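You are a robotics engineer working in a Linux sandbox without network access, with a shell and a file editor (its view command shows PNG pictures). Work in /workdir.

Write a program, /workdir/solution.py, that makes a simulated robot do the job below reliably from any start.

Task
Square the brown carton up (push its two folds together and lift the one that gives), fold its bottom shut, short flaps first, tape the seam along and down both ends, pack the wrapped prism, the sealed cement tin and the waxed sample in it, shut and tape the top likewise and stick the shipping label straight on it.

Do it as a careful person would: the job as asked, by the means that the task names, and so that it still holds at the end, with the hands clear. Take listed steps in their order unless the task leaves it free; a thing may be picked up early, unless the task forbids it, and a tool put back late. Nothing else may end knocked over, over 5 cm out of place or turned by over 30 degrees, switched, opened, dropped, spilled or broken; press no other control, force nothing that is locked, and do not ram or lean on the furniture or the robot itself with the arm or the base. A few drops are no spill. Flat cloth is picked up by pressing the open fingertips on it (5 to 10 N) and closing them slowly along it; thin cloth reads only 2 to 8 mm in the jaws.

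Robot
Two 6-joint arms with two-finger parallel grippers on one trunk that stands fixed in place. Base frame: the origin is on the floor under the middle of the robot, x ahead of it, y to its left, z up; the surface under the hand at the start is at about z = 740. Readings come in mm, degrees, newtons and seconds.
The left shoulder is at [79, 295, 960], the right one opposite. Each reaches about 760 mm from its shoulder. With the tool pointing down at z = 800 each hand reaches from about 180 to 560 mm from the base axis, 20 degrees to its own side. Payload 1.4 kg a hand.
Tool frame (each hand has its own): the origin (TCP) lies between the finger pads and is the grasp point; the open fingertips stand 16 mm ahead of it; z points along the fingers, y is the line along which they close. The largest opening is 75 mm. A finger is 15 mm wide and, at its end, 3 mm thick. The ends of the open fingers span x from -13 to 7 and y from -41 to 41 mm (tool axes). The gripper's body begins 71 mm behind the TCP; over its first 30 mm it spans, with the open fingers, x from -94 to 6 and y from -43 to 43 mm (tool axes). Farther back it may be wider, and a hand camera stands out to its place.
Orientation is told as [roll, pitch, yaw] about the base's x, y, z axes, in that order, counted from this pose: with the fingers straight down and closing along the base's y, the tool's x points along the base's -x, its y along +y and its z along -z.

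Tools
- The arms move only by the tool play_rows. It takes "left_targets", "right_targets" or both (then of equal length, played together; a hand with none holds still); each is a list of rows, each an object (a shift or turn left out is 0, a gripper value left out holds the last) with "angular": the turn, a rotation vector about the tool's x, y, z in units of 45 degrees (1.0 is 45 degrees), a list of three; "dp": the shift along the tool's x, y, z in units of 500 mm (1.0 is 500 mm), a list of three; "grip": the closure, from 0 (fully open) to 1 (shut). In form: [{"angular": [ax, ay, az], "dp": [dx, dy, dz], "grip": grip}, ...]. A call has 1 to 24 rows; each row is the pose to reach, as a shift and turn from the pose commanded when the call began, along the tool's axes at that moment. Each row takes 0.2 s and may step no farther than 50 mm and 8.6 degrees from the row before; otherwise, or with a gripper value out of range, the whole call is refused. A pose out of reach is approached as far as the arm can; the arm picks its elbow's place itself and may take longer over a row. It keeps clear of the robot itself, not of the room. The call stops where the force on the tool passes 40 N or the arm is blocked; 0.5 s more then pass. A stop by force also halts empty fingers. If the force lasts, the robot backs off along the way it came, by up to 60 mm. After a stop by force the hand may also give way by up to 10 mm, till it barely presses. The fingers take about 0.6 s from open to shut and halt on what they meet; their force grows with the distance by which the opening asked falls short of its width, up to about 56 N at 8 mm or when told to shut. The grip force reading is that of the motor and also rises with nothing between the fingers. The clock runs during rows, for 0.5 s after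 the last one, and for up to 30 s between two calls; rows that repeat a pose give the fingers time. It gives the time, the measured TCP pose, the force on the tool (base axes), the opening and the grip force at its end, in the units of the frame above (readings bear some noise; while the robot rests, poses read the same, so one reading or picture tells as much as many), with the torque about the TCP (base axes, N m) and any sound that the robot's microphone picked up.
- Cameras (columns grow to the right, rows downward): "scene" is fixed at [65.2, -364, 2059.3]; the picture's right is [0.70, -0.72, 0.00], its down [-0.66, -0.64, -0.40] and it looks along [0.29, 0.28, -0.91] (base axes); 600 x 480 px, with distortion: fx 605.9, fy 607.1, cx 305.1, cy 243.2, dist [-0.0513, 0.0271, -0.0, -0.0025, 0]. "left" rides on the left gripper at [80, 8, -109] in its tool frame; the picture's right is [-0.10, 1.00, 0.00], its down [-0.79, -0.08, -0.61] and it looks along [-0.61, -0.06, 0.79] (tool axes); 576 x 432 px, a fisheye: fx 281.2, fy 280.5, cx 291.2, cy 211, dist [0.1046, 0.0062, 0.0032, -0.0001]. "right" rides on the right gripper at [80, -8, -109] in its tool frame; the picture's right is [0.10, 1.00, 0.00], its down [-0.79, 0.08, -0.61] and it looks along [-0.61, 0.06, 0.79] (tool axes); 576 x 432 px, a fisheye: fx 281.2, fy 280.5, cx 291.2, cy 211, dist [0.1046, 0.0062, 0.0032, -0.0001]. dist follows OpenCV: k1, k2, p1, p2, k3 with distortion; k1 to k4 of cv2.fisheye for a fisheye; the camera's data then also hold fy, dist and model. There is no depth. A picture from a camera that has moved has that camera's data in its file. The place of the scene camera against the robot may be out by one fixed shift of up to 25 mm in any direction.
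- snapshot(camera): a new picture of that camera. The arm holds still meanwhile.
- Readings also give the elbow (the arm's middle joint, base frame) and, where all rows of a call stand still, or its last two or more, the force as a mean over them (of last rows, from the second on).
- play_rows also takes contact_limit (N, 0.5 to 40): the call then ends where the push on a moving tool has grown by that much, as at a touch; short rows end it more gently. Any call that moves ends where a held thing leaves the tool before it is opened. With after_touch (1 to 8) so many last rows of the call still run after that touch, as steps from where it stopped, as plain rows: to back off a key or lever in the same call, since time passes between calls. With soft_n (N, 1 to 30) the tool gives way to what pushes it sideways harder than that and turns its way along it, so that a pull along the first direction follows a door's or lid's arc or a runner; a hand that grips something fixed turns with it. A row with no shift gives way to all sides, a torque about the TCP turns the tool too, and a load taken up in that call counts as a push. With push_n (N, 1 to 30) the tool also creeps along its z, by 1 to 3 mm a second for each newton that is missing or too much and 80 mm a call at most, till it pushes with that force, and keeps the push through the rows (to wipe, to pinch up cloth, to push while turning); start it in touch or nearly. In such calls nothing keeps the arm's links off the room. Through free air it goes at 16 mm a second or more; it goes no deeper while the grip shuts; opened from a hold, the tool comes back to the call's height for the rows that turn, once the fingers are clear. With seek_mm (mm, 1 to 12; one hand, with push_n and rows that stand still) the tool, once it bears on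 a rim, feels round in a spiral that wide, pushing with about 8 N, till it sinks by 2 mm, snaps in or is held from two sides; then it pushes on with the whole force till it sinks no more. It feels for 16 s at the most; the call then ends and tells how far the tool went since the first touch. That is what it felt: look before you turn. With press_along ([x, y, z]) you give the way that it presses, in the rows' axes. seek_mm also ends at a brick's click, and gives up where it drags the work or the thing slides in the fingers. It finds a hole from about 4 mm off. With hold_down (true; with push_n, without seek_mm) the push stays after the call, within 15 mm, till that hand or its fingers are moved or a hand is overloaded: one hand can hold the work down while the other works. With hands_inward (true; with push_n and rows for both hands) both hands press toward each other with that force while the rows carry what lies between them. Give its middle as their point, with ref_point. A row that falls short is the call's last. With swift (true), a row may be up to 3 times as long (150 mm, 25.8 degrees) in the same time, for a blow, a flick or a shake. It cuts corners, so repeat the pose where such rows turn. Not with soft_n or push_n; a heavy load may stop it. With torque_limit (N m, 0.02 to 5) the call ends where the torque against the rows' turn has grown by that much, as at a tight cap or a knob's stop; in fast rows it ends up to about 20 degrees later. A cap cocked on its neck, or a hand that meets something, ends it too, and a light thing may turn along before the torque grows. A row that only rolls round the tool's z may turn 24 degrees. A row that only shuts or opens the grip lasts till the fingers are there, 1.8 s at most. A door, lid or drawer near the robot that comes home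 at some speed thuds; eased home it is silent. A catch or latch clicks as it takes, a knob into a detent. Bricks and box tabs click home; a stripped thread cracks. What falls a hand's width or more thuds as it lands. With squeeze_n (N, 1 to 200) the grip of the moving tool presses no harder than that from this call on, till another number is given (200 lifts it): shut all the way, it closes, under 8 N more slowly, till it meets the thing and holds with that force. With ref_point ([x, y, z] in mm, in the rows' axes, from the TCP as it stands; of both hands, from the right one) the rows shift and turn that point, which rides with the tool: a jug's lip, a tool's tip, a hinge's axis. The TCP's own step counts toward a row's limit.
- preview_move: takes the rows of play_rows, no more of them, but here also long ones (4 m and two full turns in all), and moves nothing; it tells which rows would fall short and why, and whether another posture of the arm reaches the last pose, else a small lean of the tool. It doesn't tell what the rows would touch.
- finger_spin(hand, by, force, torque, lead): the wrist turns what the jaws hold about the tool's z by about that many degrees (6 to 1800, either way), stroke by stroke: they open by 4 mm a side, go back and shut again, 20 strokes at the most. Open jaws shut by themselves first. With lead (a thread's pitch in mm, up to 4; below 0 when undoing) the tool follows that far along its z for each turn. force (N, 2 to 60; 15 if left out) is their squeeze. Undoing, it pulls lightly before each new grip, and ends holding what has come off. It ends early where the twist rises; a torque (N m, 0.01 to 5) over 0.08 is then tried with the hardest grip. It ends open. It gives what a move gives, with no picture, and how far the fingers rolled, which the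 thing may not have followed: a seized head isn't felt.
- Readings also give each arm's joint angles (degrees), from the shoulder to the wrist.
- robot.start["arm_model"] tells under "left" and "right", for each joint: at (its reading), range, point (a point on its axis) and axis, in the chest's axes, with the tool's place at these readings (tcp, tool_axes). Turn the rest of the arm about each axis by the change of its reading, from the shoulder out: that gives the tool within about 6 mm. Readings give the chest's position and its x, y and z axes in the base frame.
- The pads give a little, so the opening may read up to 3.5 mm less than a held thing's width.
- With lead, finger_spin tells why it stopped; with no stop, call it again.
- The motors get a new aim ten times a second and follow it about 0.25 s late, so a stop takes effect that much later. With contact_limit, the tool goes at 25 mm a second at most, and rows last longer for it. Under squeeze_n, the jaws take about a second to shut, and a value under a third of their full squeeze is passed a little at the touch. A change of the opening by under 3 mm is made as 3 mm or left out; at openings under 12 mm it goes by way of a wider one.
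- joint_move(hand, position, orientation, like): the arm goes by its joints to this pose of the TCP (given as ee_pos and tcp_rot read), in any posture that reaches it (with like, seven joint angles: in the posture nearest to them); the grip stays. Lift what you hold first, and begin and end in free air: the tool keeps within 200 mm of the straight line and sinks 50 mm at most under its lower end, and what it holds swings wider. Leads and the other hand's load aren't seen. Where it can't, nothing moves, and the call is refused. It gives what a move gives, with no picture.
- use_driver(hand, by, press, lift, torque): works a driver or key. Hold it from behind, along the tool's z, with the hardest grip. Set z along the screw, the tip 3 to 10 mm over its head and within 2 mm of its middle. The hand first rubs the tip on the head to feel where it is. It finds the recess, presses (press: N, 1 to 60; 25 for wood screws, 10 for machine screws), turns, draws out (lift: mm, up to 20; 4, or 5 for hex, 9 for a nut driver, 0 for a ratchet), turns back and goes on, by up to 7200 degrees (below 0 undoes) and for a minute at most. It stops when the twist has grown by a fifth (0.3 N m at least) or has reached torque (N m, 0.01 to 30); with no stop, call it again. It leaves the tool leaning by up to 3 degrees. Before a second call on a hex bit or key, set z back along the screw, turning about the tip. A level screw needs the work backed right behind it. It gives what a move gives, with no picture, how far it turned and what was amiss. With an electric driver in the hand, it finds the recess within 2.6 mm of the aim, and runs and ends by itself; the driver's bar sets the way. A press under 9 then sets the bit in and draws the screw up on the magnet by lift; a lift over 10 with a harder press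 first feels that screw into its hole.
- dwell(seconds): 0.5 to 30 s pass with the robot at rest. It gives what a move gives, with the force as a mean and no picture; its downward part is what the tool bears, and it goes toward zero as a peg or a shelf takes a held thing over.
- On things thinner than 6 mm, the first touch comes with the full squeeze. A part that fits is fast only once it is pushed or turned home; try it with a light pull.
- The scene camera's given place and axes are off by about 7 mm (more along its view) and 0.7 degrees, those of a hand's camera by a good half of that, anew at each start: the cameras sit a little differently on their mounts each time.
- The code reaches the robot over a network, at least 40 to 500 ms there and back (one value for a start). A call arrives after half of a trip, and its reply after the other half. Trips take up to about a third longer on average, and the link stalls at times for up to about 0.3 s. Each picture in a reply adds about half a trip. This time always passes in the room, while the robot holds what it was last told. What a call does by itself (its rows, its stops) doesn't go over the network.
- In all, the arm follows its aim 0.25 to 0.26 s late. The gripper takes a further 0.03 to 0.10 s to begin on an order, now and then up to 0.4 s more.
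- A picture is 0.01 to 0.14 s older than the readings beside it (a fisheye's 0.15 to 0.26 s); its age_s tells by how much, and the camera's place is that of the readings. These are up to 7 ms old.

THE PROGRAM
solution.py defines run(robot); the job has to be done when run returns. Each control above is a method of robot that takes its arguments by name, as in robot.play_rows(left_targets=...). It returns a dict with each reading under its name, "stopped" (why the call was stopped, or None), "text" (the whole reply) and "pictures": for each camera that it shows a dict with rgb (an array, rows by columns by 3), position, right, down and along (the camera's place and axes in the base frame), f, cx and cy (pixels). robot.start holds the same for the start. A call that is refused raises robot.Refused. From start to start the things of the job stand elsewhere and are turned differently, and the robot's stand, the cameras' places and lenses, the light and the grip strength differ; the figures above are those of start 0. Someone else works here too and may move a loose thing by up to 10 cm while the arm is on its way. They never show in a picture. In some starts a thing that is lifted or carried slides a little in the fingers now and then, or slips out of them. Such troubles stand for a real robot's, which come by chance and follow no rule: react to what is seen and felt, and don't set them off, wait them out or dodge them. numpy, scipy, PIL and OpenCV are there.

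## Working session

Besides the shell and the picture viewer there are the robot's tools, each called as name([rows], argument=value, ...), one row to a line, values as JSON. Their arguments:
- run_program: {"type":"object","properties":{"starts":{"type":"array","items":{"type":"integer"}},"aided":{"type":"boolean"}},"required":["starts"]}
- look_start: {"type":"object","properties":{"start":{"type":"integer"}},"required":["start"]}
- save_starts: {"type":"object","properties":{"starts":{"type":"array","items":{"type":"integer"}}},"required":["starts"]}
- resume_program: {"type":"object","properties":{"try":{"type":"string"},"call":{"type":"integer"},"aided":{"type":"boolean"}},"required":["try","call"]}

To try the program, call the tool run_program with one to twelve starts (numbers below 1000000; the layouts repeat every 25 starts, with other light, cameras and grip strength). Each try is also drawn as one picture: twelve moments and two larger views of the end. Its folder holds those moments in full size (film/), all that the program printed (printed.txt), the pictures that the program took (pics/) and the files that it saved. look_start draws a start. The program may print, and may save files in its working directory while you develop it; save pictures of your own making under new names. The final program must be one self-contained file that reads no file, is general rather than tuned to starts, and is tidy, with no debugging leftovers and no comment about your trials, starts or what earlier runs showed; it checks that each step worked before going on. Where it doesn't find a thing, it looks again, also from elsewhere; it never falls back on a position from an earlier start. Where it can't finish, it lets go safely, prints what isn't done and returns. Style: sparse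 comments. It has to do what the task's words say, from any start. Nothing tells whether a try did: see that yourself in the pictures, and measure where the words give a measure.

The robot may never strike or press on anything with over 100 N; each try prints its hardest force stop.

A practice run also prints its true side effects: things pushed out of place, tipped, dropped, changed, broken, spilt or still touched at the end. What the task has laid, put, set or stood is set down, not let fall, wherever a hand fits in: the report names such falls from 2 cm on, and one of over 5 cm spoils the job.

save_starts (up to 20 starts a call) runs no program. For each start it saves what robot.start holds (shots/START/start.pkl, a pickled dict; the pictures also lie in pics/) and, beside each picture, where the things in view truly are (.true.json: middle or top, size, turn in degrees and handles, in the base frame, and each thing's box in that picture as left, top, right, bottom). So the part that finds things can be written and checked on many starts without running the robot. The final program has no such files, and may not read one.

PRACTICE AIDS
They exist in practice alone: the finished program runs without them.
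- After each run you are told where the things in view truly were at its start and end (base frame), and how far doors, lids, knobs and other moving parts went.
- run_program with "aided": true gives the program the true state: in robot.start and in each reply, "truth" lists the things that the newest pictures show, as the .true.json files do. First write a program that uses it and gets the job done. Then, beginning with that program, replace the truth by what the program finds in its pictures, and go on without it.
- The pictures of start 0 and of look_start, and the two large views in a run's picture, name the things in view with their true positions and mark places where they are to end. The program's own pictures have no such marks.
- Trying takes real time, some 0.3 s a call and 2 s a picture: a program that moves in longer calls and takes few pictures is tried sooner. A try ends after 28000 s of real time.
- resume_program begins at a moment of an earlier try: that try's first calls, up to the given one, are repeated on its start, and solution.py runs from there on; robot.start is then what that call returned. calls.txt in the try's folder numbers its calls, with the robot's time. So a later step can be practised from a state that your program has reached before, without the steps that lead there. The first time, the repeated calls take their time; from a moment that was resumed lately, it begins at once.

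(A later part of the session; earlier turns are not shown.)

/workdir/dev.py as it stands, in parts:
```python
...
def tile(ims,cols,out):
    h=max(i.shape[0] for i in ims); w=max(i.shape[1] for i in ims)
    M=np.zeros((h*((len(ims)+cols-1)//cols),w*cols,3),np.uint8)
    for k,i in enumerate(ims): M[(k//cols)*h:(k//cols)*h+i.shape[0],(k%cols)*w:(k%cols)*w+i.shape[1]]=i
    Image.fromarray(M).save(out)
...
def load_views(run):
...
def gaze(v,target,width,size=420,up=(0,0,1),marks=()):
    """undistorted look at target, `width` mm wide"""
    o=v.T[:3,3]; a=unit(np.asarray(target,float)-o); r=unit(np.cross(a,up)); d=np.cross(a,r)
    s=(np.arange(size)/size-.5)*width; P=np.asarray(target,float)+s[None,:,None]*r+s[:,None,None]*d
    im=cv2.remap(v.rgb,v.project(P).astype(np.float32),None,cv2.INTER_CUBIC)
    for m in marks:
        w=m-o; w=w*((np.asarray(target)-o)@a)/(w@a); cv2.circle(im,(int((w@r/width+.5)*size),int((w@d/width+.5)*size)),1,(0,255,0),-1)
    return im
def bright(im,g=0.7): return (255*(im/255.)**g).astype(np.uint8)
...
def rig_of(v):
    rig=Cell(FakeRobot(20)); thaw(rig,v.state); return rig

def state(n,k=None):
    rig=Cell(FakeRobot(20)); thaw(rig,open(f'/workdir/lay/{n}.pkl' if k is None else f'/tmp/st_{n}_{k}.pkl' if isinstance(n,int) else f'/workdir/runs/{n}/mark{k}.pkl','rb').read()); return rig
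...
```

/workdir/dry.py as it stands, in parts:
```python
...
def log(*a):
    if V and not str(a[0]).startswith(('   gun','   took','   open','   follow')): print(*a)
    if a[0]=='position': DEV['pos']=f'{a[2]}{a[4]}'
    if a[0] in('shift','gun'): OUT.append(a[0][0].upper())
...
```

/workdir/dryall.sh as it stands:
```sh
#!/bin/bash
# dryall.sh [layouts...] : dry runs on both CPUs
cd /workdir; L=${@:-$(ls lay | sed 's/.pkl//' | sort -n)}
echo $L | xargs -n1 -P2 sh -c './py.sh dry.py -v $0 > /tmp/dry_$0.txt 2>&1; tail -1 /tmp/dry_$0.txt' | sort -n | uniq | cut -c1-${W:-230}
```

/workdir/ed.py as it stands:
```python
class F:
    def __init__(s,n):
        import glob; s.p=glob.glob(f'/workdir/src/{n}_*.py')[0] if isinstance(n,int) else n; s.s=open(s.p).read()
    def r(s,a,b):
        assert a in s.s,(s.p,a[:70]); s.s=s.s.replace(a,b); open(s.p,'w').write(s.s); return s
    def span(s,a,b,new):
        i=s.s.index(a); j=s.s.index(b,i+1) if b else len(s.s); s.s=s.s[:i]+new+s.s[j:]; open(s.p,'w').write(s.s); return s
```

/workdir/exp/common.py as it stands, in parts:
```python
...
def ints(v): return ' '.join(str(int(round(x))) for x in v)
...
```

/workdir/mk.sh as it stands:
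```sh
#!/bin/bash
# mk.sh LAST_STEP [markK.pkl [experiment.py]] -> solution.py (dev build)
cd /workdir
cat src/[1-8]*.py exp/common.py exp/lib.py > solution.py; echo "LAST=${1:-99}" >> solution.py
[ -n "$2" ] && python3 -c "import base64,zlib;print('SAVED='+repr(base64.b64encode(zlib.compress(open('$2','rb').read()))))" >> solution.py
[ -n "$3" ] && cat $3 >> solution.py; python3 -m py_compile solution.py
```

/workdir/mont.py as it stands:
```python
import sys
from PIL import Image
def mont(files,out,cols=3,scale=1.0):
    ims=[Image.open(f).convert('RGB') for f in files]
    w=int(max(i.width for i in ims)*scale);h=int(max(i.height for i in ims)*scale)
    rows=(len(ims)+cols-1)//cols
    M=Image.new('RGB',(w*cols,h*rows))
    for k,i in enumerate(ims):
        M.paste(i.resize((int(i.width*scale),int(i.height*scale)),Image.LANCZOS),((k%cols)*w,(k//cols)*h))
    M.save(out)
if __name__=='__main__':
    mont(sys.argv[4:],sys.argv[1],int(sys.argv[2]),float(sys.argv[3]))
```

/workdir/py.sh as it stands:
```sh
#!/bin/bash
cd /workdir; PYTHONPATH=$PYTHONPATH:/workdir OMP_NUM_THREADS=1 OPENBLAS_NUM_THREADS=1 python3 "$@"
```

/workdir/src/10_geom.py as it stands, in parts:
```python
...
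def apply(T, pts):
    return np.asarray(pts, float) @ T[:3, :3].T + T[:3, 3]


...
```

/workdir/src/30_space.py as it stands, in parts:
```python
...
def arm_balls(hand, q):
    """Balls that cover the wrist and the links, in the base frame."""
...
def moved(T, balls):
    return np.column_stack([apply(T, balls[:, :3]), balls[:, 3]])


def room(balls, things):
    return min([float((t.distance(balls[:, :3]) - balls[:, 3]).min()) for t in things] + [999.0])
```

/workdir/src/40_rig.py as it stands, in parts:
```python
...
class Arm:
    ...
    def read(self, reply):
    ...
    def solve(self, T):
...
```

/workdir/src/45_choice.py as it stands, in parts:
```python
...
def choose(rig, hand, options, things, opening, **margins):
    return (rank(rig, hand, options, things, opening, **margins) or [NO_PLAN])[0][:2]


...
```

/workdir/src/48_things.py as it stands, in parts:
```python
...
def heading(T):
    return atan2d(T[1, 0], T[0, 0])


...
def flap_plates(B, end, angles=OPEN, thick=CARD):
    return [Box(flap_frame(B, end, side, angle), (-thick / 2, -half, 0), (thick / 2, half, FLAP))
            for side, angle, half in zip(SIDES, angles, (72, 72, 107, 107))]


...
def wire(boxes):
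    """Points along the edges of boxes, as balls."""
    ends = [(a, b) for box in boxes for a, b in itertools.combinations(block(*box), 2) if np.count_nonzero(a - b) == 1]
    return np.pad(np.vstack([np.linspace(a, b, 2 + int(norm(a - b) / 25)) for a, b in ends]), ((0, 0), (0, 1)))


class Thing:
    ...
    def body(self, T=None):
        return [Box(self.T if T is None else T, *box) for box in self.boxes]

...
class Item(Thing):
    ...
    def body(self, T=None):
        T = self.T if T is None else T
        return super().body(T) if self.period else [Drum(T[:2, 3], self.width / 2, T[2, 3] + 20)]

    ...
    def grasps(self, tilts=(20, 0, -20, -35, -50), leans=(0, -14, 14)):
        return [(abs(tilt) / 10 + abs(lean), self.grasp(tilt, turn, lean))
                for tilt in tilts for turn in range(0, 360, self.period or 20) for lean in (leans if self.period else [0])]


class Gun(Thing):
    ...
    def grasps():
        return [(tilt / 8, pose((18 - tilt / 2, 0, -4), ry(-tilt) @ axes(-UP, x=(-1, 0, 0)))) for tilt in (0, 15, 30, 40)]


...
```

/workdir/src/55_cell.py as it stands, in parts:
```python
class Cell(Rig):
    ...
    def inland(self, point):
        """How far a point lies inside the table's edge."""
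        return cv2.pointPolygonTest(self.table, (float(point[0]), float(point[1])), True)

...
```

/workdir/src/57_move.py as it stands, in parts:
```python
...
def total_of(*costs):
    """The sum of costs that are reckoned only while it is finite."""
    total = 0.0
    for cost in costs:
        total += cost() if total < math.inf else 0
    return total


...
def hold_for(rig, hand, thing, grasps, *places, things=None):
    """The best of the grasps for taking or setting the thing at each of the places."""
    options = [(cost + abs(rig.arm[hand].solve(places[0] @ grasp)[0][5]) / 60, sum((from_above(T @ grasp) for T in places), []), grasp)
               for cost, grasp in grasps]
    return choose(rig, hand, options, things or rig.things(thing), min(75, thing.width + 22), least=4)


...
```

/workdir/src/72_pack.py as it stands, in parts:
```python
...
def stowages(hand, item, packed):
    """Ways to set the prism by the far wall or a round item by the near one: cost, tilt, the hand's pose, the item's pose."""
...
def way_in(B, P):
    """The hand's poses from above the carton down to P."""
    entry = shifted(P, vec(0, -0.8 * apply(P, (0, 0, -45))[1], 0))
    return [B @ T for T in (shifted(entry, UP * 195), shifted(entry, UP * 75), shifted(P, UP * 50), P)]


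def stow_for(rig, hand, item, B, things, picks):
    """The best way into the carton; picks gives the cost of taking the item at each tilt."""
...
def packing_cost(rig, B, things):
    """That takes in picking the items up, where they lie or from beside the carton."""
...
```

```bash
cd /workdir && cat > /tmp/e.py <<'E'
from ed import F
F(72).span('def packing_cost(','def pack_for','''def packing_cost(rig, B, things):
    hand, around, waiting = packer(rig), things + rig.carton.body(B), [item for item in rig.items if item.packed is None]
    return total_of(lambda: 3 * np.mean([stow_for(rig, hand, item, B, things, {})[0] for item in waiting]),
                    lambda: sum(min(8, hold_for(rig, hand, item, item.grasps(item.tilts, [0]), item.T, things=around)[0]) for item in waiting))


''').r('PACKING_PLACES, carrying, 40','[PACKING_PLACE[packer(rig)]], carrying, 60')
F(57).span('PACKING_PLACES =','def footing','''PACKING_PLACE = {"left": (430, 10, -112), "right": (440, -310, -90)}


def packer(rig):
    """The hand that packs: the left, which is nearer to the items, unless the table's edge is too far from it."""
    return "left" if rig.inland((470, 30)) > 58 else "right"


''').r('PACKING_PLACES[0]','PACKING_PLACE[packer(rig)]')
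E
./py.sh /tmp/e.py;  ./dryall.sh 5 8 11 3 21 0 14 4; for n in 8 11 5; do grep -E "^(shift|   via|   ready|pack)" /tmp/dry_$n.txt | cut -c1-100; echo; done
```

```text
0 (371 -125 -84)13 (402 -74 -87)7 (442 -128 -28)20 G S (405 -27 -120)13 (416 -33 -119)3 (498 -173 -71)13 (497 -168 -72)6 60s 785s
3 S (365 -60 -84)18 (408 -18 -82)2 (442 -119 -28)20 G (422 11 -139)15 (440 -34 -91)2 (541 -96 -74)19 (543 -94 -73)10 60s 807s
4 S S (473 -88 -89)5 (427 -20 -84)2 (466 -100 -28)22 G (423 20 -96)13 (434 14 -95)2 (498 -173 -52)9 (497 -168 -53)17 51s 811s
5 S S S (413 -116 -94)8 (433 -27 -90)3 (418 -137 -28)30 G S (435 30 -101)21 (446 24 -101)2 (480 -201 -63)10 (465 -215 -48)13 75s 876s
8 S S S (480 -106 -94)14 (468 -56 -95)14 (466 -100 -28)32 G S (457 -290 -95)21 S (489 -52 -99)3 (516 -170 -63)11 (518 -168 -62)10 69s 902s
11 S S S S (467 -134 -94)19 (474 -112 -82)20 (484 -91 -28)38 G S (457 -290 -98)22 S (494 -71 -99)8 (534 -160 -61)12 (536 -158 -60)9 71s 917s
14 S (444 -135 -92)5 S (420 -38 -84)3 (442 -119 -28)20 G (417 20 -104)18 (428 14 -103)2 (498 -173 -52)9 (497 -168 -53)7 54s 809s
21 S S (359 -134 -92)26 (402 -112 -84)4 (430 -128 -28)21 G (375 1 -88)7 (386 -5 -87)4 (462 -201 -60)10 (461 -196 -61)6 62s 806s
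shift wrapped prism left (539 -24 177) to (526 216 -151) 4
shift sealed cement tin left (448 -105 -118) to (470 79 -128) 4
shift sealed cement tin right (470 79 -128) to (429 -514 179) 4
   ready wrapped prism 999 (470 -60 -167) 14
shift wrapped prism left (526 216 -151) to (470 -60 -167) 5
pack wrapped prism right 6 17 48
pack sealed cement tin right 8 -57 -17
   ready waxed sample 999 (444 -92 -130) 11
shift waxed sample left (560 124 -130) to (444 -92 -130) 4
pack waxed sample right 7 8 -18

shift sealed cement tin left (538 -50 150) to (560 259 160) 4
shift waxed sample right (637 -95 3) to (496 36 -3) 5
shift waxed sample right (496 36 -3) to (446 -514 -13) 4
shift wrapped prism left (563 95 86) to (534 163 140) 17
   ready wrapped prism 999 (496 -92 150) 13
shift wrapped prism left (534 163 140) to (496 -92 150) 4
pack wrapped prism right 7 17 48
   ready sealed cement tin 999 (470 -60 166) 12
shift sealed cement tin left (560 259 160) to (470 -60 166) 4
pack sealed cement tin right 8 -57 -17
pack waxed sample right 7 8 -18

shift wrapped prism left (420 -4 77) to (465 227 94) 3
shift waxed sample right (522 -10 73) to (470 68 73) 4
shift waxed sample right (470 68 73) to (420 -450 73) 4
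shift wrapped prism left (465 227 94) to (474 227 163) 1
pack wrapped prism left 5 17 48
   ready sealed cement tin 42 (456 227 46) 37
pack sealed cement tin left 42 63 -27
pack waxed sample right 13 -63 -17
```

```bash
cd /workdir && cat > /tmp/e.py <<'E'
from ed import F
F(72).r('max(0, 55 - abs(x)) / 2 * (len(packed) == 1)','max(0, 50 - abs(x)) / 2 * (side < 0 and len(packed) < 2)')
F(57).r('''for T in way) > 8:''','''for T in way) > min(8, room(moved(start, wire(carton.boxes)), things) - 2):''')
F(60).r('+ max(0, 20 - tight) if','+ 3 * max(0, 20 - tight) if')
E
./py.sh /tmp/e.py;  ./dryall.sh 24 5; ./mk.sh 99
cat > brief.sh <<'E'
#!/bin/bash
# brief.sh N : troubles of the last N runs
for R in $(ls -d /workdir/runs/* | sort -V | tail -${1:-1}); do echo "# $(basename $R)"; awk '/^== /{s=$2} /TROUBLE|FAILED|DONE|Error|MOVED|!!/{sub(/^(rip |snap |click |thud )+/,""); print s": "$0}' $R/log.txt | cut -c1-${W:-170} | head -${N:-12}; done
E
chmod +x brief.sh
```

```text
5 S S S (413 -116 -94)8 (433 -27 -90)3 (418 -137 -28)30 G S (435 30 -99)21 (446 24 -98)2 (480 -201 -63)10 (465 -215 -48)13 76s 875s
24 S (371 -78 -76)4 FAIL 3 the carton is out of reach ['fold_short', 'position'] 46s 88s
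```

run_program(starts=[20,2,10,16], aided=true)

```text
start 20: the program ran to its end; ended at 997 s after 469 calls; force stops 0; side effects: none; picture: runs/107_start20/film.png
truly, at the start (base frame, mm): brown carton middle [463.0, -23.0, 742.0], turned -74.0 degrees; wrapped prism middle [385.0, 274.0, 760.0], turned -79.0 degrees; brown carton inside top [420.0, -35.0, 818.0], turned -74.0 degrees; sealed cement tin middle [476.0, 202.0, 760.0], turned -155.0 degrees; waxed sample middle [526.0, 292.0, 760.0], turned -165.0 degrees; shipping label middle [624.0, 200.0, 815.0], turned -95.0 degrees; brown carton left bottom flap middle [371.0, -13.0, 748.0], turned to 0.0 degrees (shut 90.0, open 0.0); brown carton front bottom flap middle [377.0, -48.0, 742.0], turned to 0.0 degrees (shut 90.0, open 0.0); brown carton left wall middle [453.0, 11.0, 748.0], turned to 2.0 degrees (shut 90.0, open 0.0); brown carton back bottom flap middle [419.0, -191.0, 751.0], turned to 0.0 degrees (shut 90.0, open 0.0); brown carton back wall middle [505.0, -167.0, 751.0], turned to 178.0 degrees (shut 90.0, open 0.0); brown carton left top flap middle [534.0, 35.0, 748.0], turned to 0.0 degrees (shut 90.0, open 0.0); brown carton front top flap middle [548.0, 2.0, 742.0], turned to 0.0 degrees (shut 90.0, open 0.0); label feeder middle [650.0, 198.0, 777.0], turned -95.0 degrees; brown carton back top flap middle [590.0, -142.0, 751.0], turned to 0.0 degrees (shut 90.0, open 0.0)
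truly, at the end (base frame, mm): brown carton middle [351.0, 20.0, 792.0], turned 81.0 degrees; wrapped prism middle [471.0, -17.0, 767.0], turned -96.0 degrees; brown carton inside top [427.0, 8.0, 748.0], turned 81.0 degrees; sealed cement tin middle [395.0, -52.0, 767.0], turned 114.0 degrees; waxed sample middle [528.0, 293.0, 760.0], turned -162.0 degrees; shipping label middle [624.0, 200.0, 815.0], turned -95.0 degrees; brown carton right top flap middle [445.0, 121.0, 877.0], turned to -1.3 degrees (shut 90.0, open 0.0); red tape gun middle [552.0, -395.0, 769.0], turned 55.0 degrees; brown carton left top flap middle [411.0, -101.0, 877.0], turned to 1.0 degrees (shut 90.0, open 0.0); brown carton right wall middle [445.0, 120.0, 792.0], turned to 88.7 degrees (shut 90.0, open 0.0); brown carton front top flap middle [351.0, 20.0, 881.0], turned to -0.2 degrees (shut 90.0, open 0.0); brown carton left wall middle [410.0, -101.0, 792.0], turned to 88.7 degrees (shut 90.0, open 0.0); brown carton right bottom flap middle [439.0, 82.0, 745.0], turned to 89.7 degrees (shut 90.0, open 0.0)
truly, parts that move: brown carton left bottom flap turns from 90 (shut) to 0 (open) degrees: 0 at the start, 0 to 141.1 on the way, 89.7 at the end; brown carton front bottom flap turns from 90 (shut) to 0 (open) degrees: 0 at the start, -0.1 to 90.3 on the way, 90 at the end; brown carton left wall turns from 90 (shut) to 0 (open) degrees: 2 at the start, 2 to 135 on the way, 88.7 at the end; brown carton back bottom flap turns from 90 (shut) to 0 (open) degrees: 0 at the start, -2.1 to 90.2 on the way, 90 at the end; brown carton back wall turns from 90 (shut) to 0 (open) degrees: 178 at the start, 45 to 178 on the way, 91.3 at the end; brown carton left top flap turns from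 90 (shut) to 0 (open) degrees: 0 at the start, 0 to 1.1 on the way, 1 at the end; brown carton front top flap turns from 90 (shut) to 0 (open) degrees: 0 at the start, -1.5 to 1.4 on the way, -0.2 at the end; brown carton back top flap turns from 90 (shut) to 0 (open) degrees: 0 at the start, -0.4 to 1.9 on the way, 0.9 at the end
setback: the tape has not taken on the second end
setback: the waxed sample does not go down into the carton
setback: the waxed sample does not go down into the carton
setback: the waxed sample does not go down into the carton
setback: the waxed sample does not go down into the carton

start 2: the program ran to its end; ended at 1028 s after 445 calls; force stops 0; side effects: none; picture: runs/107_start2/film.png
truly, at the start (base frame, mm): wrapped prism middle [339.0, 186.0, 760.0], turned -64.0 degrees; brown carton inside top [462.0, -121.0, 818.0], turned -105.0 degrees; sealed cement tin middle [452.0, 117.0, 760.0], turned -133.0 degrees; waxed sample middle [478.0, 206.0, 760.0], turned 18.0 degrees; shipping label middle [616.0, 123.0, 815.0], turned -121.0 degrees; brown carton front bottom flap middle [419.0, -109.0, 742.0], turned to 0.0 degrees (shut 90.0, open 0.0); brown carton left bottom flap middle [432.0, -76.0, 748.0], turned to 0.0 degrees (shut 90.0, open 0.0); brown carton back bottom flap middle [380.0, -254.0, 751.0], turned to 0.0 degrees (shut 90.0, open 0.0); brown carton left wall middle [514.0, -99.0, 748.0], turned to 2.0 degrees (shut 90.0, open 0.0); brown carton back wall middle [465.0, -277.0, 751.0], turned to 178.0 degrees (shut 90.0, open 0.0); label feeder middle [638.0, 109.0, 777.0], turned -121.0 degrees; brown carton left top flap middle [596.0, -121.0, 748.0], turned to 0.0 degrees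 (shut 90.0, open 0.0); brown carton front top flap middle [591.0, -156.0, 742.0], turned to 0.0 degrees (shut 90.0, open 0.0); brown carton back top flap middle [551.0, -301.0, 751.0], turned to 0.0 degrees (shut 90.0, open 0.0)
truly, at the end (base frame, mm): brown carton middle [434.0, -192.0, 866.0], turned -21.0 degrees; wrapped prism middle [339.0, 186.0, 760.0], turned -64.0 degrees; brown carton inside top [461.0, -120.0, 911.0], turned -21.0 degrees; sealed cement tin middle [406.0, 280.0, 760.0], turned -126.0 degrees; waxed sample middle [478.0, 206.0, 760.0], turned 18.0 degrees; shipping label middle [616.0, 123.0, 815.0], turned -121.0 degrees; red tape gun middle [478.0, -492.0, 769.0], turned 58.0 degrees; brown carton front bottom flap middle [448.0, -156.0, 917.0], turned to 90.3 degrees (shut 90.0, open 0.0); brown carton front top flap middle [434.0, -191.0, 778.0], turned to 1.2 degrees (shut 90.0, open 0.0); brown carton left bottom flap middle [393.0, -94.0, 913.0], turned to 90.0 degrees (shut 90.0, open 0.0); brown carton left wall middle [357.0, -80.0, 866.0], turned to 89.4 degrees (shut 90.0, open 0.0); brown carton right bottom flap middle [531.0, -146.0, 913.0], turned to 90.0 degrees (shut 90.0, open 0.0); brown carton back bottom flap middle [476.0, -84.0, 917.0], turned to 90.3 degrees (shut 90.0, open 0.0); brown carton right wall middle [567.0, -159.0, 866.0], turned to 89.4 degrees (shut 90.0, open 0.0); brown carton left top flap middle [358.0, -80.0, 782.0], turned to 1.2 degrees (shut 90.0, open 0.0)
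truly, parts that move: brown carton front bottom flap turns from 90 (shut) to 0 (open) degrees: 0 at the start, -0.8 to 90.4 on the way, 90.3 at the end; brown carton left bottom flap turns from 90 (shut) to 0 (open) degrees: 0 at the start, 0 to 141.2 on the way, 90 at the end; brown carton back bottom flap turns from 90 (shut) to 0 (open) degrees: 0 at the start, -2.2 to 90.3 on the way, 90.3 at the end; brown carton left wall turns from 90 (shut) to 0 (open) degrees: 2 at the start, 2 to 135 on the way, 89.4 at the end; brown carton back wall turns from 90 (shut) to 0 (open) degrees: 178 at the start, 45 to 178 on the way, 90.6 at the end; brown carton left top flap turns from 90 (shut) to 0 (open) degrees: 0 at the start, 0 to 1.5 on the way, 1.2 at the end; brown carton front top flap turns from 90 (shut) to 0 (open) degrees: 0 at the start, 0 to 3.5 on the way, 1.2 at the end; brown carton back top flap turns from 90 (shut) to 0 (open) degrees: 0 at the start, -0.4 to 2.1 on the way, 0.3 at the end
setback: found elsewhere than expected: tape gun
setback: the tape gun has been held up
setback: the tape gun has been held up
setback: the tape gun has been held up
setback: the tape gun has been held up

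start 10: the program did not end by itself; ended at 889 s after 401 calls; force stops 0; side effects: ship carton right top is still touched; ship clay is still touched; picture: runs/107_start10/film.png
truly, at the start (base frame, mm): brown carton middle [530.0, -124.0, 742.0], turned -88.0 degrees; wrapped prism middle [386.0, 93.0, 760.0], turned -110.0 degrees; brown carton inside top [486.0, -126.0, 818.0], turned -88.0 degrees; sealed cement tin middle [487.0, 254.0, 760.0], turned -42.0 degrees; waxed sample middle [539.0, 133.0, 760.0], turned -78.0 degrees; shipping label middle [622.0, 105.0, 815.0], turned -88.0 degrees; brown carton front bottom flap middle [441.0, -127.0, 742.0], turned to 0.0 degrees (shut 90.0, open 0.0); brown carton left bottom flap middle [444.0, -92.0, 748.0], turned to 0.0 degrees (shut 90.0, open 0.0); brown carton back bottom flap middle [447.0, -277.0, 751.0], turned to 0.0 degrees (shut 90.0, open 0.0); brown carton left wall middle [529.0, -89.0, 748.0], turned to 2.0 degrees (shut 90.0, open 0.0); brown carton back wall middle [536.0, -274.0, 751.0], turned to 178.0 degrees (shut 90.0, open 0.0); brown carton left top flap middle [614.0, -86.0, 748.0], turned to 0.0 degrees (shut 90.0, open 0.0); brown carton front top flap middle [619.0, -121.0, 742.0], turned to 0.0 degrees (shut 90.0, open 0.0); brown carton back top flap middle [625.0, -270.0, 751.0], turned to 0.0 degrees (shut 90.0, open 0.0); label feeder middle [648.0, 106.0, 777.0], turned -88.0 degrees; red tape gun middle [559.0, -514.0, 769.0], turned 12.0 degrees
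truly, at the end (base frame, mm): brown carton middle [312.0, 4.0, 792.0], turned 94.0 degrees; wrapped prism middle [430.0, -1.0, 767.0], turned 97.0 degrees; waxed sample middle [397.0, -8.0, 805.0], turned -146.0 degrees; shipping label middle [622.0, 105.0, 815.0], turned -88.0 degrees; brown carton back wall middle [465.0, 18.0, 792.0], turned to 91.2 degrees (shut 90.0, open 0.0); brown carton back bottom flap middle [427.0, 15.0, 742.0], turned to 90.0 degrees (shut 90.0, open 0.0); brown carton front bottom flap middle [350.0, 7.0, 742.0], turned to 90.1 degrees (shut 90.0, open 0.0); brown carton left bottom flap middle [393.0, -62.0, 745.0], turned to 89.7 degrees (shut 90.0, open 0.0); brown carton back top flap middle [464.0, 18.0, 881.0], turned to 0.6 degrees (shut 90.0, open 0.0); brown carton left wall middle [396.0, -100.0, 792.0], turned to 88.8 degrees (shut 90.0, open 0.0); brown carton front top flap middle [311.0, 4.0, 881.0], turned to -1.5 degrees (shut 90.0, open 0.0); brown carton left top flap middle [396.0, -101.0, 877.0], turned to -1.3 degrees (shut 90.0, open 0.0); brown carton right bottom flap middle [384.0, 85.0, 745.0], turned to 89.7 degrees (shut 90.0, open 0.0); brown carton right top flap middle [382.0, 103.0, 872.0], turned to 32.0 degrees (shut 90.0, open 0.0); brown carton right wall middle [381.0, 123.0, 792.0], turned to 88.8 degrees (shut 90.0, open 0.0); label feeder middle [648.0, 106.0, 777.0], turned -88.0 degrees
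truly, parts that move: brown carton front bottom flap turns from 90 (shut) to 0 (open) degrees: 0 at the start, -1.9 to 90.3 on the way, 90.1 at the end; brown carton left bottom flap turns from 90 (shut) to 0 (open) degrees: 0 at the start, 0 to 142.2 on the way, 89.7 at the end; brown carton back bottom flap turns from 90 (shut) to 0 (open) degrees: 0 at the start, -2.6 to 90.3 on the way, 90 at the end; brown carton left wall turns from 90 (shut) to 0 (open) degrees: 2 at the start, 2 to 135 on the way, 88.8 at the end; brown carton back wall turns from 90 (shut) to 0 (open) degrees: 178 at the start, 45 to 178 on the way, 91.2 at the end; brown carton left top flap turns from 90 (shut) to 0 (open) degrees: 0 at the start, -6.2 to 1.7 on the way, -1.3 at the end; brown carton front top flap turns from 90 (shut) to 0 (open) degrees: 0 at the start, -1.7 to 1.6 on the way, -1.5 at the end; brown carton back top flap turns from 90 (shut) to 0 (open) degrees: 0 at the start, -0.8 to 1.2 on the way, 0.6 at the end
setback: the waxed sample does not go down into the carton
setback: the waxed sample does not go down into the carton

start 16: the program ran to its end; ended at 1021 s after 444 calls; force stops 0; side effects: none; picture: runs/107_start16/film.png
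truly, at the start (base frame, mm): brown carton middle [510.0, 47.0, 742.0], turned -66.0 degrees; wrapped prism middle [291.0, 268.0, 760.0], turned -63.0 degrees; brown carton inside top [469.0, 28.0, 818.0], turned -66.0 degrees; sealed cement tin middle [433.0, 257.0, 760.0], turned 73.0 degrees; waxed sample middle [429.0, 397.0, 760.0], turned -48.0 degrees; shipping label middle [530.0, 303.0, 815.0], turned -76.0 degrees; brown carton left bottom flap middle [418.0, 43.0, 748.0], turned to 0.0 degrees (shut 90.0, open 0.0); brown carton front bottom flap middle [429.0, 10.0, 742.0], turned to 0.0 degrees (shut 90.0, open 0.0); label feeder middle [555.0, 310.0, 777.0], turned -76.0 degrees; brown carton left wall middle [495.0, 79.0, 748.0], turned to 2.0 degrees (shut 90.0, open 0.0); brown carton back bottom flap middle [491.0, -127.0, 751.0], turned to 0.0 degrees (shut 90.0, open 0.0); brown carton back wall middle [572.0, -90.0, 751.0], turned to 178.0 degrees (shut 90.0, open 0.0); brown carton left top flap middle [572.0, 114.0, 748.0], turned to 0.0 degrees (shut 90.0, open 0.0); brown carton front top flap middle [590.0, 83.0, 742.0], turned to 0.0 degrees (shut 90.0, open 0.0); brown carton back top flap middle [652.0, -53.0, 751.0], turned to 0.0 degrees (shut 90.0, open 0.0)
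truly, at the end (base frame, mm): brown carton middle [397.0, -135.0, 866.0], turned -28.0 degrees; wrapped prism middle [291.0, 268.0, 760.0], turned -63.0 degrees; brown carton inside top [433.0, -67.0, 911.0], turned -28.0 degrees; sealed cement tin middle [433.0, 257.0, 760.0], turned 73.0 degrees; waxed sample middle [429.0, 397.0, 760.0], turned -48.0 degrees; shipping label middle [530.0, 303.0, 815.0], turned -76.0 degrees; red tape gun middle [531.0, -402.0, 769.0], turned 63.0 degrees; label feeder middle [555.0, 310.0, 777.0], turned -76.0 degrees; brown carton front bottom flap middle [415.0, -101.0, 917.0], turned to 90.3 degrees (shut 90.0, open 0.0); brown carton front top flap middle [397.0, -135.0, 778.0], turned to 0.6 degrees (shut 90.0, open 0.0); brown carton right bottom flap middle [499.0, -102.0, 913.0], turned to 90.0 degrees (shut 90.0, open 0.0); brown carton left bottom flap middle [369.0, -33.0, 913.0], turned to 90.0 degrees (shut 90.0, open 0.0); brown carton right wall middle [532.0, -121.0, 866.0], turned to 89.2 degrees (shut 90.0, open 0.0); brown carton back bottom flap middle [453.0, -34.0, 917.0], turned to 90.3 degrees (shut 90.0, open 0.0); brown carton left wall middle [336.0, -15.0, 866.0], turned to 89.2 degrees (shut 90.0, open 0.0)
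truly, parts that move: brown carton left bottom flap turns from 90 (shut) to 0 (open) degrees: 0 at the start, 0 to 138.4 on the way, 90 at the end; brown carton front bottom flap turns from 90 (shut) to 0 (open) degrees: 0 at the start, -0.2 to 90.3 on the way, 90.3 at the end; brown carton left wall turns from 90 (shut) to 0 (open) degrees: 2 at the start, 2 to 135 on the way, 89.2 at the end; brown carton back bottom flap turns from 90 (shut) to 0 (open) degrees: 0 at the start, -1.7 to 90.3 on the way, 90.3 at the end; brown carton back wall turns from 90 (shut) to 0 (open) degrees: 178 at the start, 45 to 178 on the way, 90.8 at the end; brown carton left top flap turns from 90 (shut) to 0 (open) degrees: 0 at the start, 0 to 0 on the way, -0 at the end; brown carton front top flap turns from 90 (shut) to 0 (open) degrees: 0 at the start, -1.7 to 2 on the way, 0.6 at the end; brown carton back top flap turns from 90 (shut) to 0 (open) degrees: 0 at the start, -0.6 to 1.5 on the way, -0.6 at the end
setback: the tape has not taken on the second end
setback: the tape has not taken on the second end
setback: the tape has not taken on the second end
setback: the tape has not taken on the second end
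```

```bash
cd /workdir && ./brief.sh 4
```

```text
# 107_start2
4:     MOVED 182 tape gun 0.76 (465 -608 35) err -7 -14 0 4
4: TROUBLE 182 found elsewhere than expected: tape gun ['fold_long', 'crease', 'take_flap', 'watch']
5: TROUBLE 270 the tape gun has been held up ['tape', 'run_seam', 'go']
5: TROUBLE 323 the tape gun has been held up ['tape', 'run_seam', 'go']
5: !! 325 ["left hand out of reach, approached as far as the arm can: row 1 (row 1: the arm can't take that pose from this posture; short by 0"]
5: TROUBLE 378 the tape gun has been held up ['tape', 'run_seam', 'go']
5: TROUBLE 433 the tape gun has been held up ['tape', 'run_seam', 'go']
5: FAILED taping the bottom
# 107_start10
9: TROUBLE 350 the waxed sample does not go down into the carton ['pack']
9: TROUBLE 375 the waxed sample does not go down into the carton ['pack']
# 107_start16
5: TROUBLE 243 the tape has not taken on the second end ['tape', 'run_seam']
5: TROUBLE 314 the tape has not taken on the second end ['tape', 'run_seam']
5: TROUBLE 373 the tape has not taken on the second end ['tape', 'run_seam']
5: TROUBLE 432 the tape has not taken on the second end ['tape', 'run_seam']
5: FAILED taping the bottom
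# 107_start20
5: TROUBLE 237 the tape has not taken on the second end ['tape', 'run_seam']
9: TROUBLE 386 the waxed sample does not go down into the carton ['pack']
9: TROUBLE 409 the waxed sample does not go down into the carton ['pack']
9: TROUBLE 435 the waxed sample does not go down into the carton ['pack']
9: TROUBLE 460 the waxed sample does not go down into the carton ['pack']
9: FAILED packing the sample
```

```bash
cd /workdir && ls runs/107_start10; tail -5 runs/107_start10/printed.txt | cut -c1-300; tail -3 runs/107_start10/calls.txt | cut -c1-200; tail -6 runs/107_start10/log.txt | cut -c1-200; for s in 16 2; do echo "# $s"; awk '/^== 5/{p=1} p{print} /TROUBLE/{if(p)exit}' runs/107_start$s/log.txt | grep -v follow | cut -c1-130; done
```

```text
calls.txt
film
film.png
log.txt
mark0.pkl
mark1.pkl
mark2.pkl
mark3.pkl
mark4.pkl
mark5.pkl
mark6.pkl
mark7.pkl
mark8.pkl
mark9.pkl
pics
printed.txt
solution.py
setback: the waxed sample does not go down into the carton
setback: the waxed sample does not go down into the carton
399 873.8 s play_rows
400 876.6 s play_rows
401 888.5 s snapshot
   took waxed sample 48.6
   down 12 -8 31 #375 th 89 off 1 0 0 rot 0 0 1 90 90 90 90/30 -1 -2 1
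TROUBLE 375 the waxed sample does not go down into the carton ['pack']
pack waxed sample left 34 8 -4
    own 390 waxed sample 0.89 (537 136 -90) err -4 3 0 0
   took waxed sample 48.4
# 16
== 5 taping the bottom #186 t419 cpu48 th 89 87 88 45 42/0 0 0 -
position taping_cost (461 -131 -29) here 22
gun (536 -406 35) 999 to (495 -481 62) 14
    own 189 tape gun 0.87 (539 -405 35) err 1 -2 0 0
   took tape gun 21.7
    own 201 tape gun 0.85 (496 -480 62) err -1 -1 0 0
   took tape gun 22.0
   pin 3 -5 #219 th 89 off 0 2 0 rot 0 0 0 90 90 90 90/- 0 2 -
   gun -126 -60 92 6 0 at -121 0 -65 F -10 -1 -4
rip, rip    gun -98 19 90 0 0 at -90 1 14 F -5 -1 -3
rip, rip    gun -42 12 83 0 -7 at -43 2 10 F -3 -1 3
   on #226 th 89 off 0 0 0 rot 0 0 0 90 90 90 90/0 0 - -
rip, rip, rip    gun 90 12 42 0 -7 at 96 -3 13 F 0 -2 3
   held #234 th 89 off 0 1 0 rot 0 0 0 90 90 90 90/0 0 - -
   gun 128 -12 36 0 0 at 128 -2 -7 F -1 1 -2
   gun 126 -14 36 -5 0 at 121 1 -7 F 4 0 -3
rip    gun 122 -60 36 -6 -1 at 120 2 -58 F 7 1 -1
snap    gun 122 -60 60 -4 0 at 121 -10 -48 F 7 1 -4
   gun 150 -60 60 0 0 at 150 -3 -58 F -1 -2 -4
   cut 2 1 #240 th 89 off 1 2 0 rot 0 0 1 90 90 90 90/0 0 - -
TROUBLE 243 the tape has not taken on the second end ['tape', 'run_seam']
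# 2
== 5 taping the bottom #220 t495 cpu66 th 89 87 87 45 45/- 1 1 -
position taping_cost (460 -144 -23) here 29
gun (462 -596 32) 999 to (437 -571 58) 9
    own 223 tape gun 0.93 (466 -594 31) err 2 -3 0 0
   took tape gun 22.0
    own 235 tape gun 0.80 (439 -572 58) err -1 -1 0 0
   took tape gun 22.0
   pin 1 -7 #252 th 89 off 1 4 0 rot 0 0 0 90 90 90 90/0 - 1 -
   gun -126 -60 92 6 0 at -125 3 -65 F -10 0 -4
rip, rip    gun -98 19 90 0 0 at -91 1 14 F -5 0 -3
rip, rip    gun -42 12 83 0 -7 at -40 5 7 F -3 -1 2
   on #259 th 89 off 1 4 0 rot 0 0 0 90 90 90 90/0 - 2 -
rip, rip, rip    gun 90 12 42 0 -7 at 96 -1 5 F 0 0 4
   held #267 th 89 off 1 4 0 rot 0 0 0 90 90 90 90/0 - 2 -
   gun 128 -12 36 0 0 at 127 0 -7 F -1 1 -3
   gun 126 -14 36 -5 0 at 109 5 3 F 2 0 -3
rip    gun 122 -60 36 -6 -1 at 83 -1 7 F 2 0 3
TROUBLE 270 the tape gun has been held up ['tape', 'run_seam', 'go']
```

```bash
cd /workdir && cat > /tmp/v.py <<'E'
exec(open('/workdir/dev.py').read())
ims=[]
for run,n in(('107_start16',243),('107_start20',237)):
    V=[v for v in load_views(run) if v.n>n][:3]
    B=rig_of(V[0]).carton.T
    ims+=[bright(gaze(v,apply(B,(0,0,30)),330,330,up=(0,0,1) if v.camera!='scene' else B[:3,1])) for v in V]
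tile(ims,3,'v/a.png')
E
./py.sh /tmp/v.py; for s in 20 10; do awk '/^== 7/{p=1} p{print} /TROUBLE/{if(p)exit}' runs/107_start$s/log.txt | grep -v -E "follow|own|took|goal" | cut -c1-110; done
```

```text
== 7 packing the prism #319 t673 cpu56 th 89 - 90 90 90/1 1 0 -
position packing_cost (492 -141 853 z->152) here 999
   stand right 0 3 -77 112 [-0.5  0.  -0.9] 3
   stood #328 th 89 off -61 103 127 rot -55 77 -55 90 90 90 -/1 1 0 1
position packing_cost (428 5 -99) here 7
pack wrapped prism left 7 17 48
    in 348 wrapped prism 1.00 (473 -18 -96) err 1 2 0 -1
== 8 packing the tin #352 t742 cpu65 th 89 90 - - -/1 1 0 -
pack sealed cement tin left 12 63 -27
    in 368 sealed cement tin 1.00 (392 -53 -101) err 0 3 0 0
== 9 packing the sample #372 t779 cpu68 th 89 90 - - -/0 1 0 -
pack waxed sample left 29 8 -4
== 7 packing the prism #283 t624 cpu51 th 89 - 90 90 90/1 1 1 -
position packing_cost (472 -125 854 z->149) here 999
   stand right 0 53 -77 112 [-0.5  0.  -0.9] 4
   stood #292 th 89 off -60 76 140 rot -43 83 -41 - 90 90 90/1 1 0 1
position packing_cost (390 15 -86) here 10
pack wrapped prism left 6 17 48
    in 313 wrapped prism 1.00 (438 1 -83) err -1 -8 1 0
== 8 packing the tin #317 t703 cpu60 th 89 90 - - -/1 1 0 1
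pack sealed cement tin left 10 60 -27
    in 333 sealed cement tin 1.00 (367 -47 -88) err -3 -5 1 0
== 9 packing the sample #337 t741 cpu63 th 89 90 - - -/1 -1 -2 1
pack waxed sample left 29 8 -4
```

View /workdir/v/a.png

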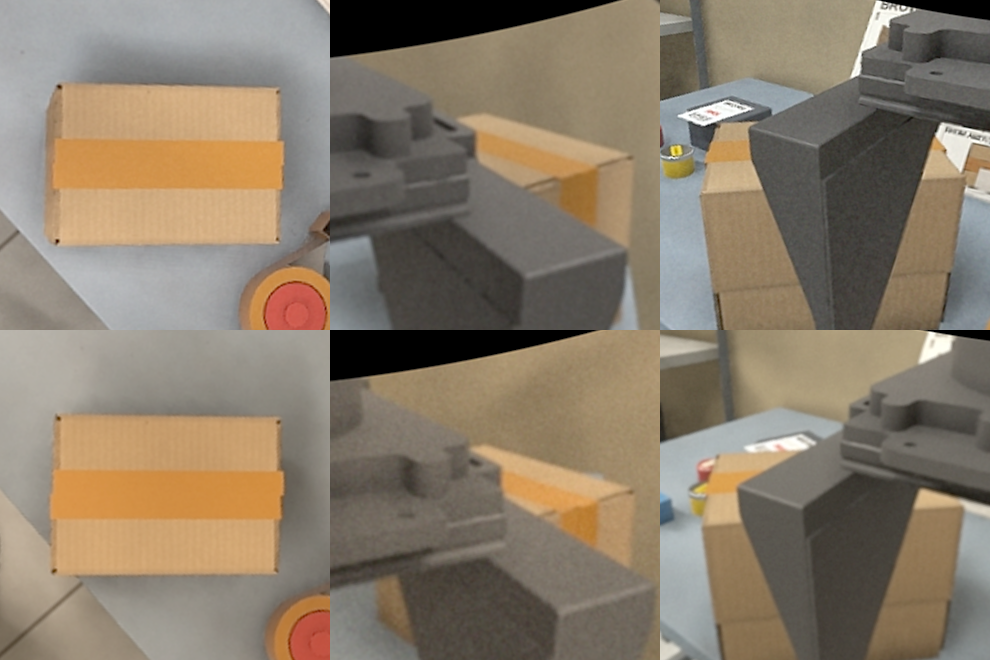

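```bash
cd /workdir && cat > /tmp/v.py <<'E'
exec(open('/workdir/dev.py').read())
for k in (8,9):
    rig=state('107_start20',k); item=rig.items[k-7]; packed=tuple(o for o in rig.items if o.packed is not None); B=rig.carton.T
    for c,t,P,r in stowages('left',item,packed):
        q,sp=rig.arm['left'].solve(B@P); c2=choose(rig,'left',[(0,way_in(B,P),1)],[],50)[0]
        if c<30 and c2<50: print(k,round(c),'tilt',t,'end',round(P[0,0]),ints(r[:2,3]),'yaw',round(heading(r)),'links',round(room(arm_balls('left',q),flap_plates(B,1))),'reach',round(c2),'pick',round(min(999,hold_for(rig,'left',item,item.grasps([t],[0]),item.T)[0])))
E
./py.sh /tmp/v.py; python3 mont.py v/a.png 2 0.8 $(ls runs/107_start10/film/* | tail -2)
```

```text
8 10 tilt -40 end -1 76 -4 yaw -24 links 31 reach 1 pick 4
8 18 tilt -40 end -1 63 -5 yaw 2 links 52 reach 0 pick 4
8 7 tilt -40 end -1 63 -27 yaw -2 links 48 reach 0 pick 4
8 10 tilt -28 end -1 57 -8 yaw 5 links 44 reach 0 pick 3
8 16 tilt -28 end -1 58 -8 yaw -15 links 48 reach 7 pick 3
8 7 tilt -28 end -1 60 -27 yaw -2 links 48 reach 19 pick 3
8 16 tilt -14 end -1 35 -9 yaw 3 links 41 reach 6 pick 2
8 14 tilt -14 end -1 36 -17 yaw 1 links 38 reach 31 pick 2
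9 28 tilt -40 end -1 7 1 yaw 10 links 39 reach 0 pick 4
9 26 tilt -40 end -1 7 -2 yaw 13 links 45 reach 0 pick 4
9 27 tilt -40 end -1 5 -28 yaw -12 links 21 reach 0 pick 4
9 26 tilt -28 end -1 8 -4 yaw 6 links 47 reach 0 pick 3
9 27 tilt -14 end -1 15 1 yaw 16 links 49 reach 3 pick 1
9 26 tilt -14 end -1 14 -4 yaw 23 links 51 reach 10 pick 1
9 11 tilt 0 end -1 -2 -11 yaw 0 links 27 reach 20 pick 1
9 6 tilt 10 end 1 4 -17 yaw -12 links 10 reach 20 pick 2
9 25 tilt 20 end 1 14 -3 yaw 0 links 28 reach 15 pick 3
```

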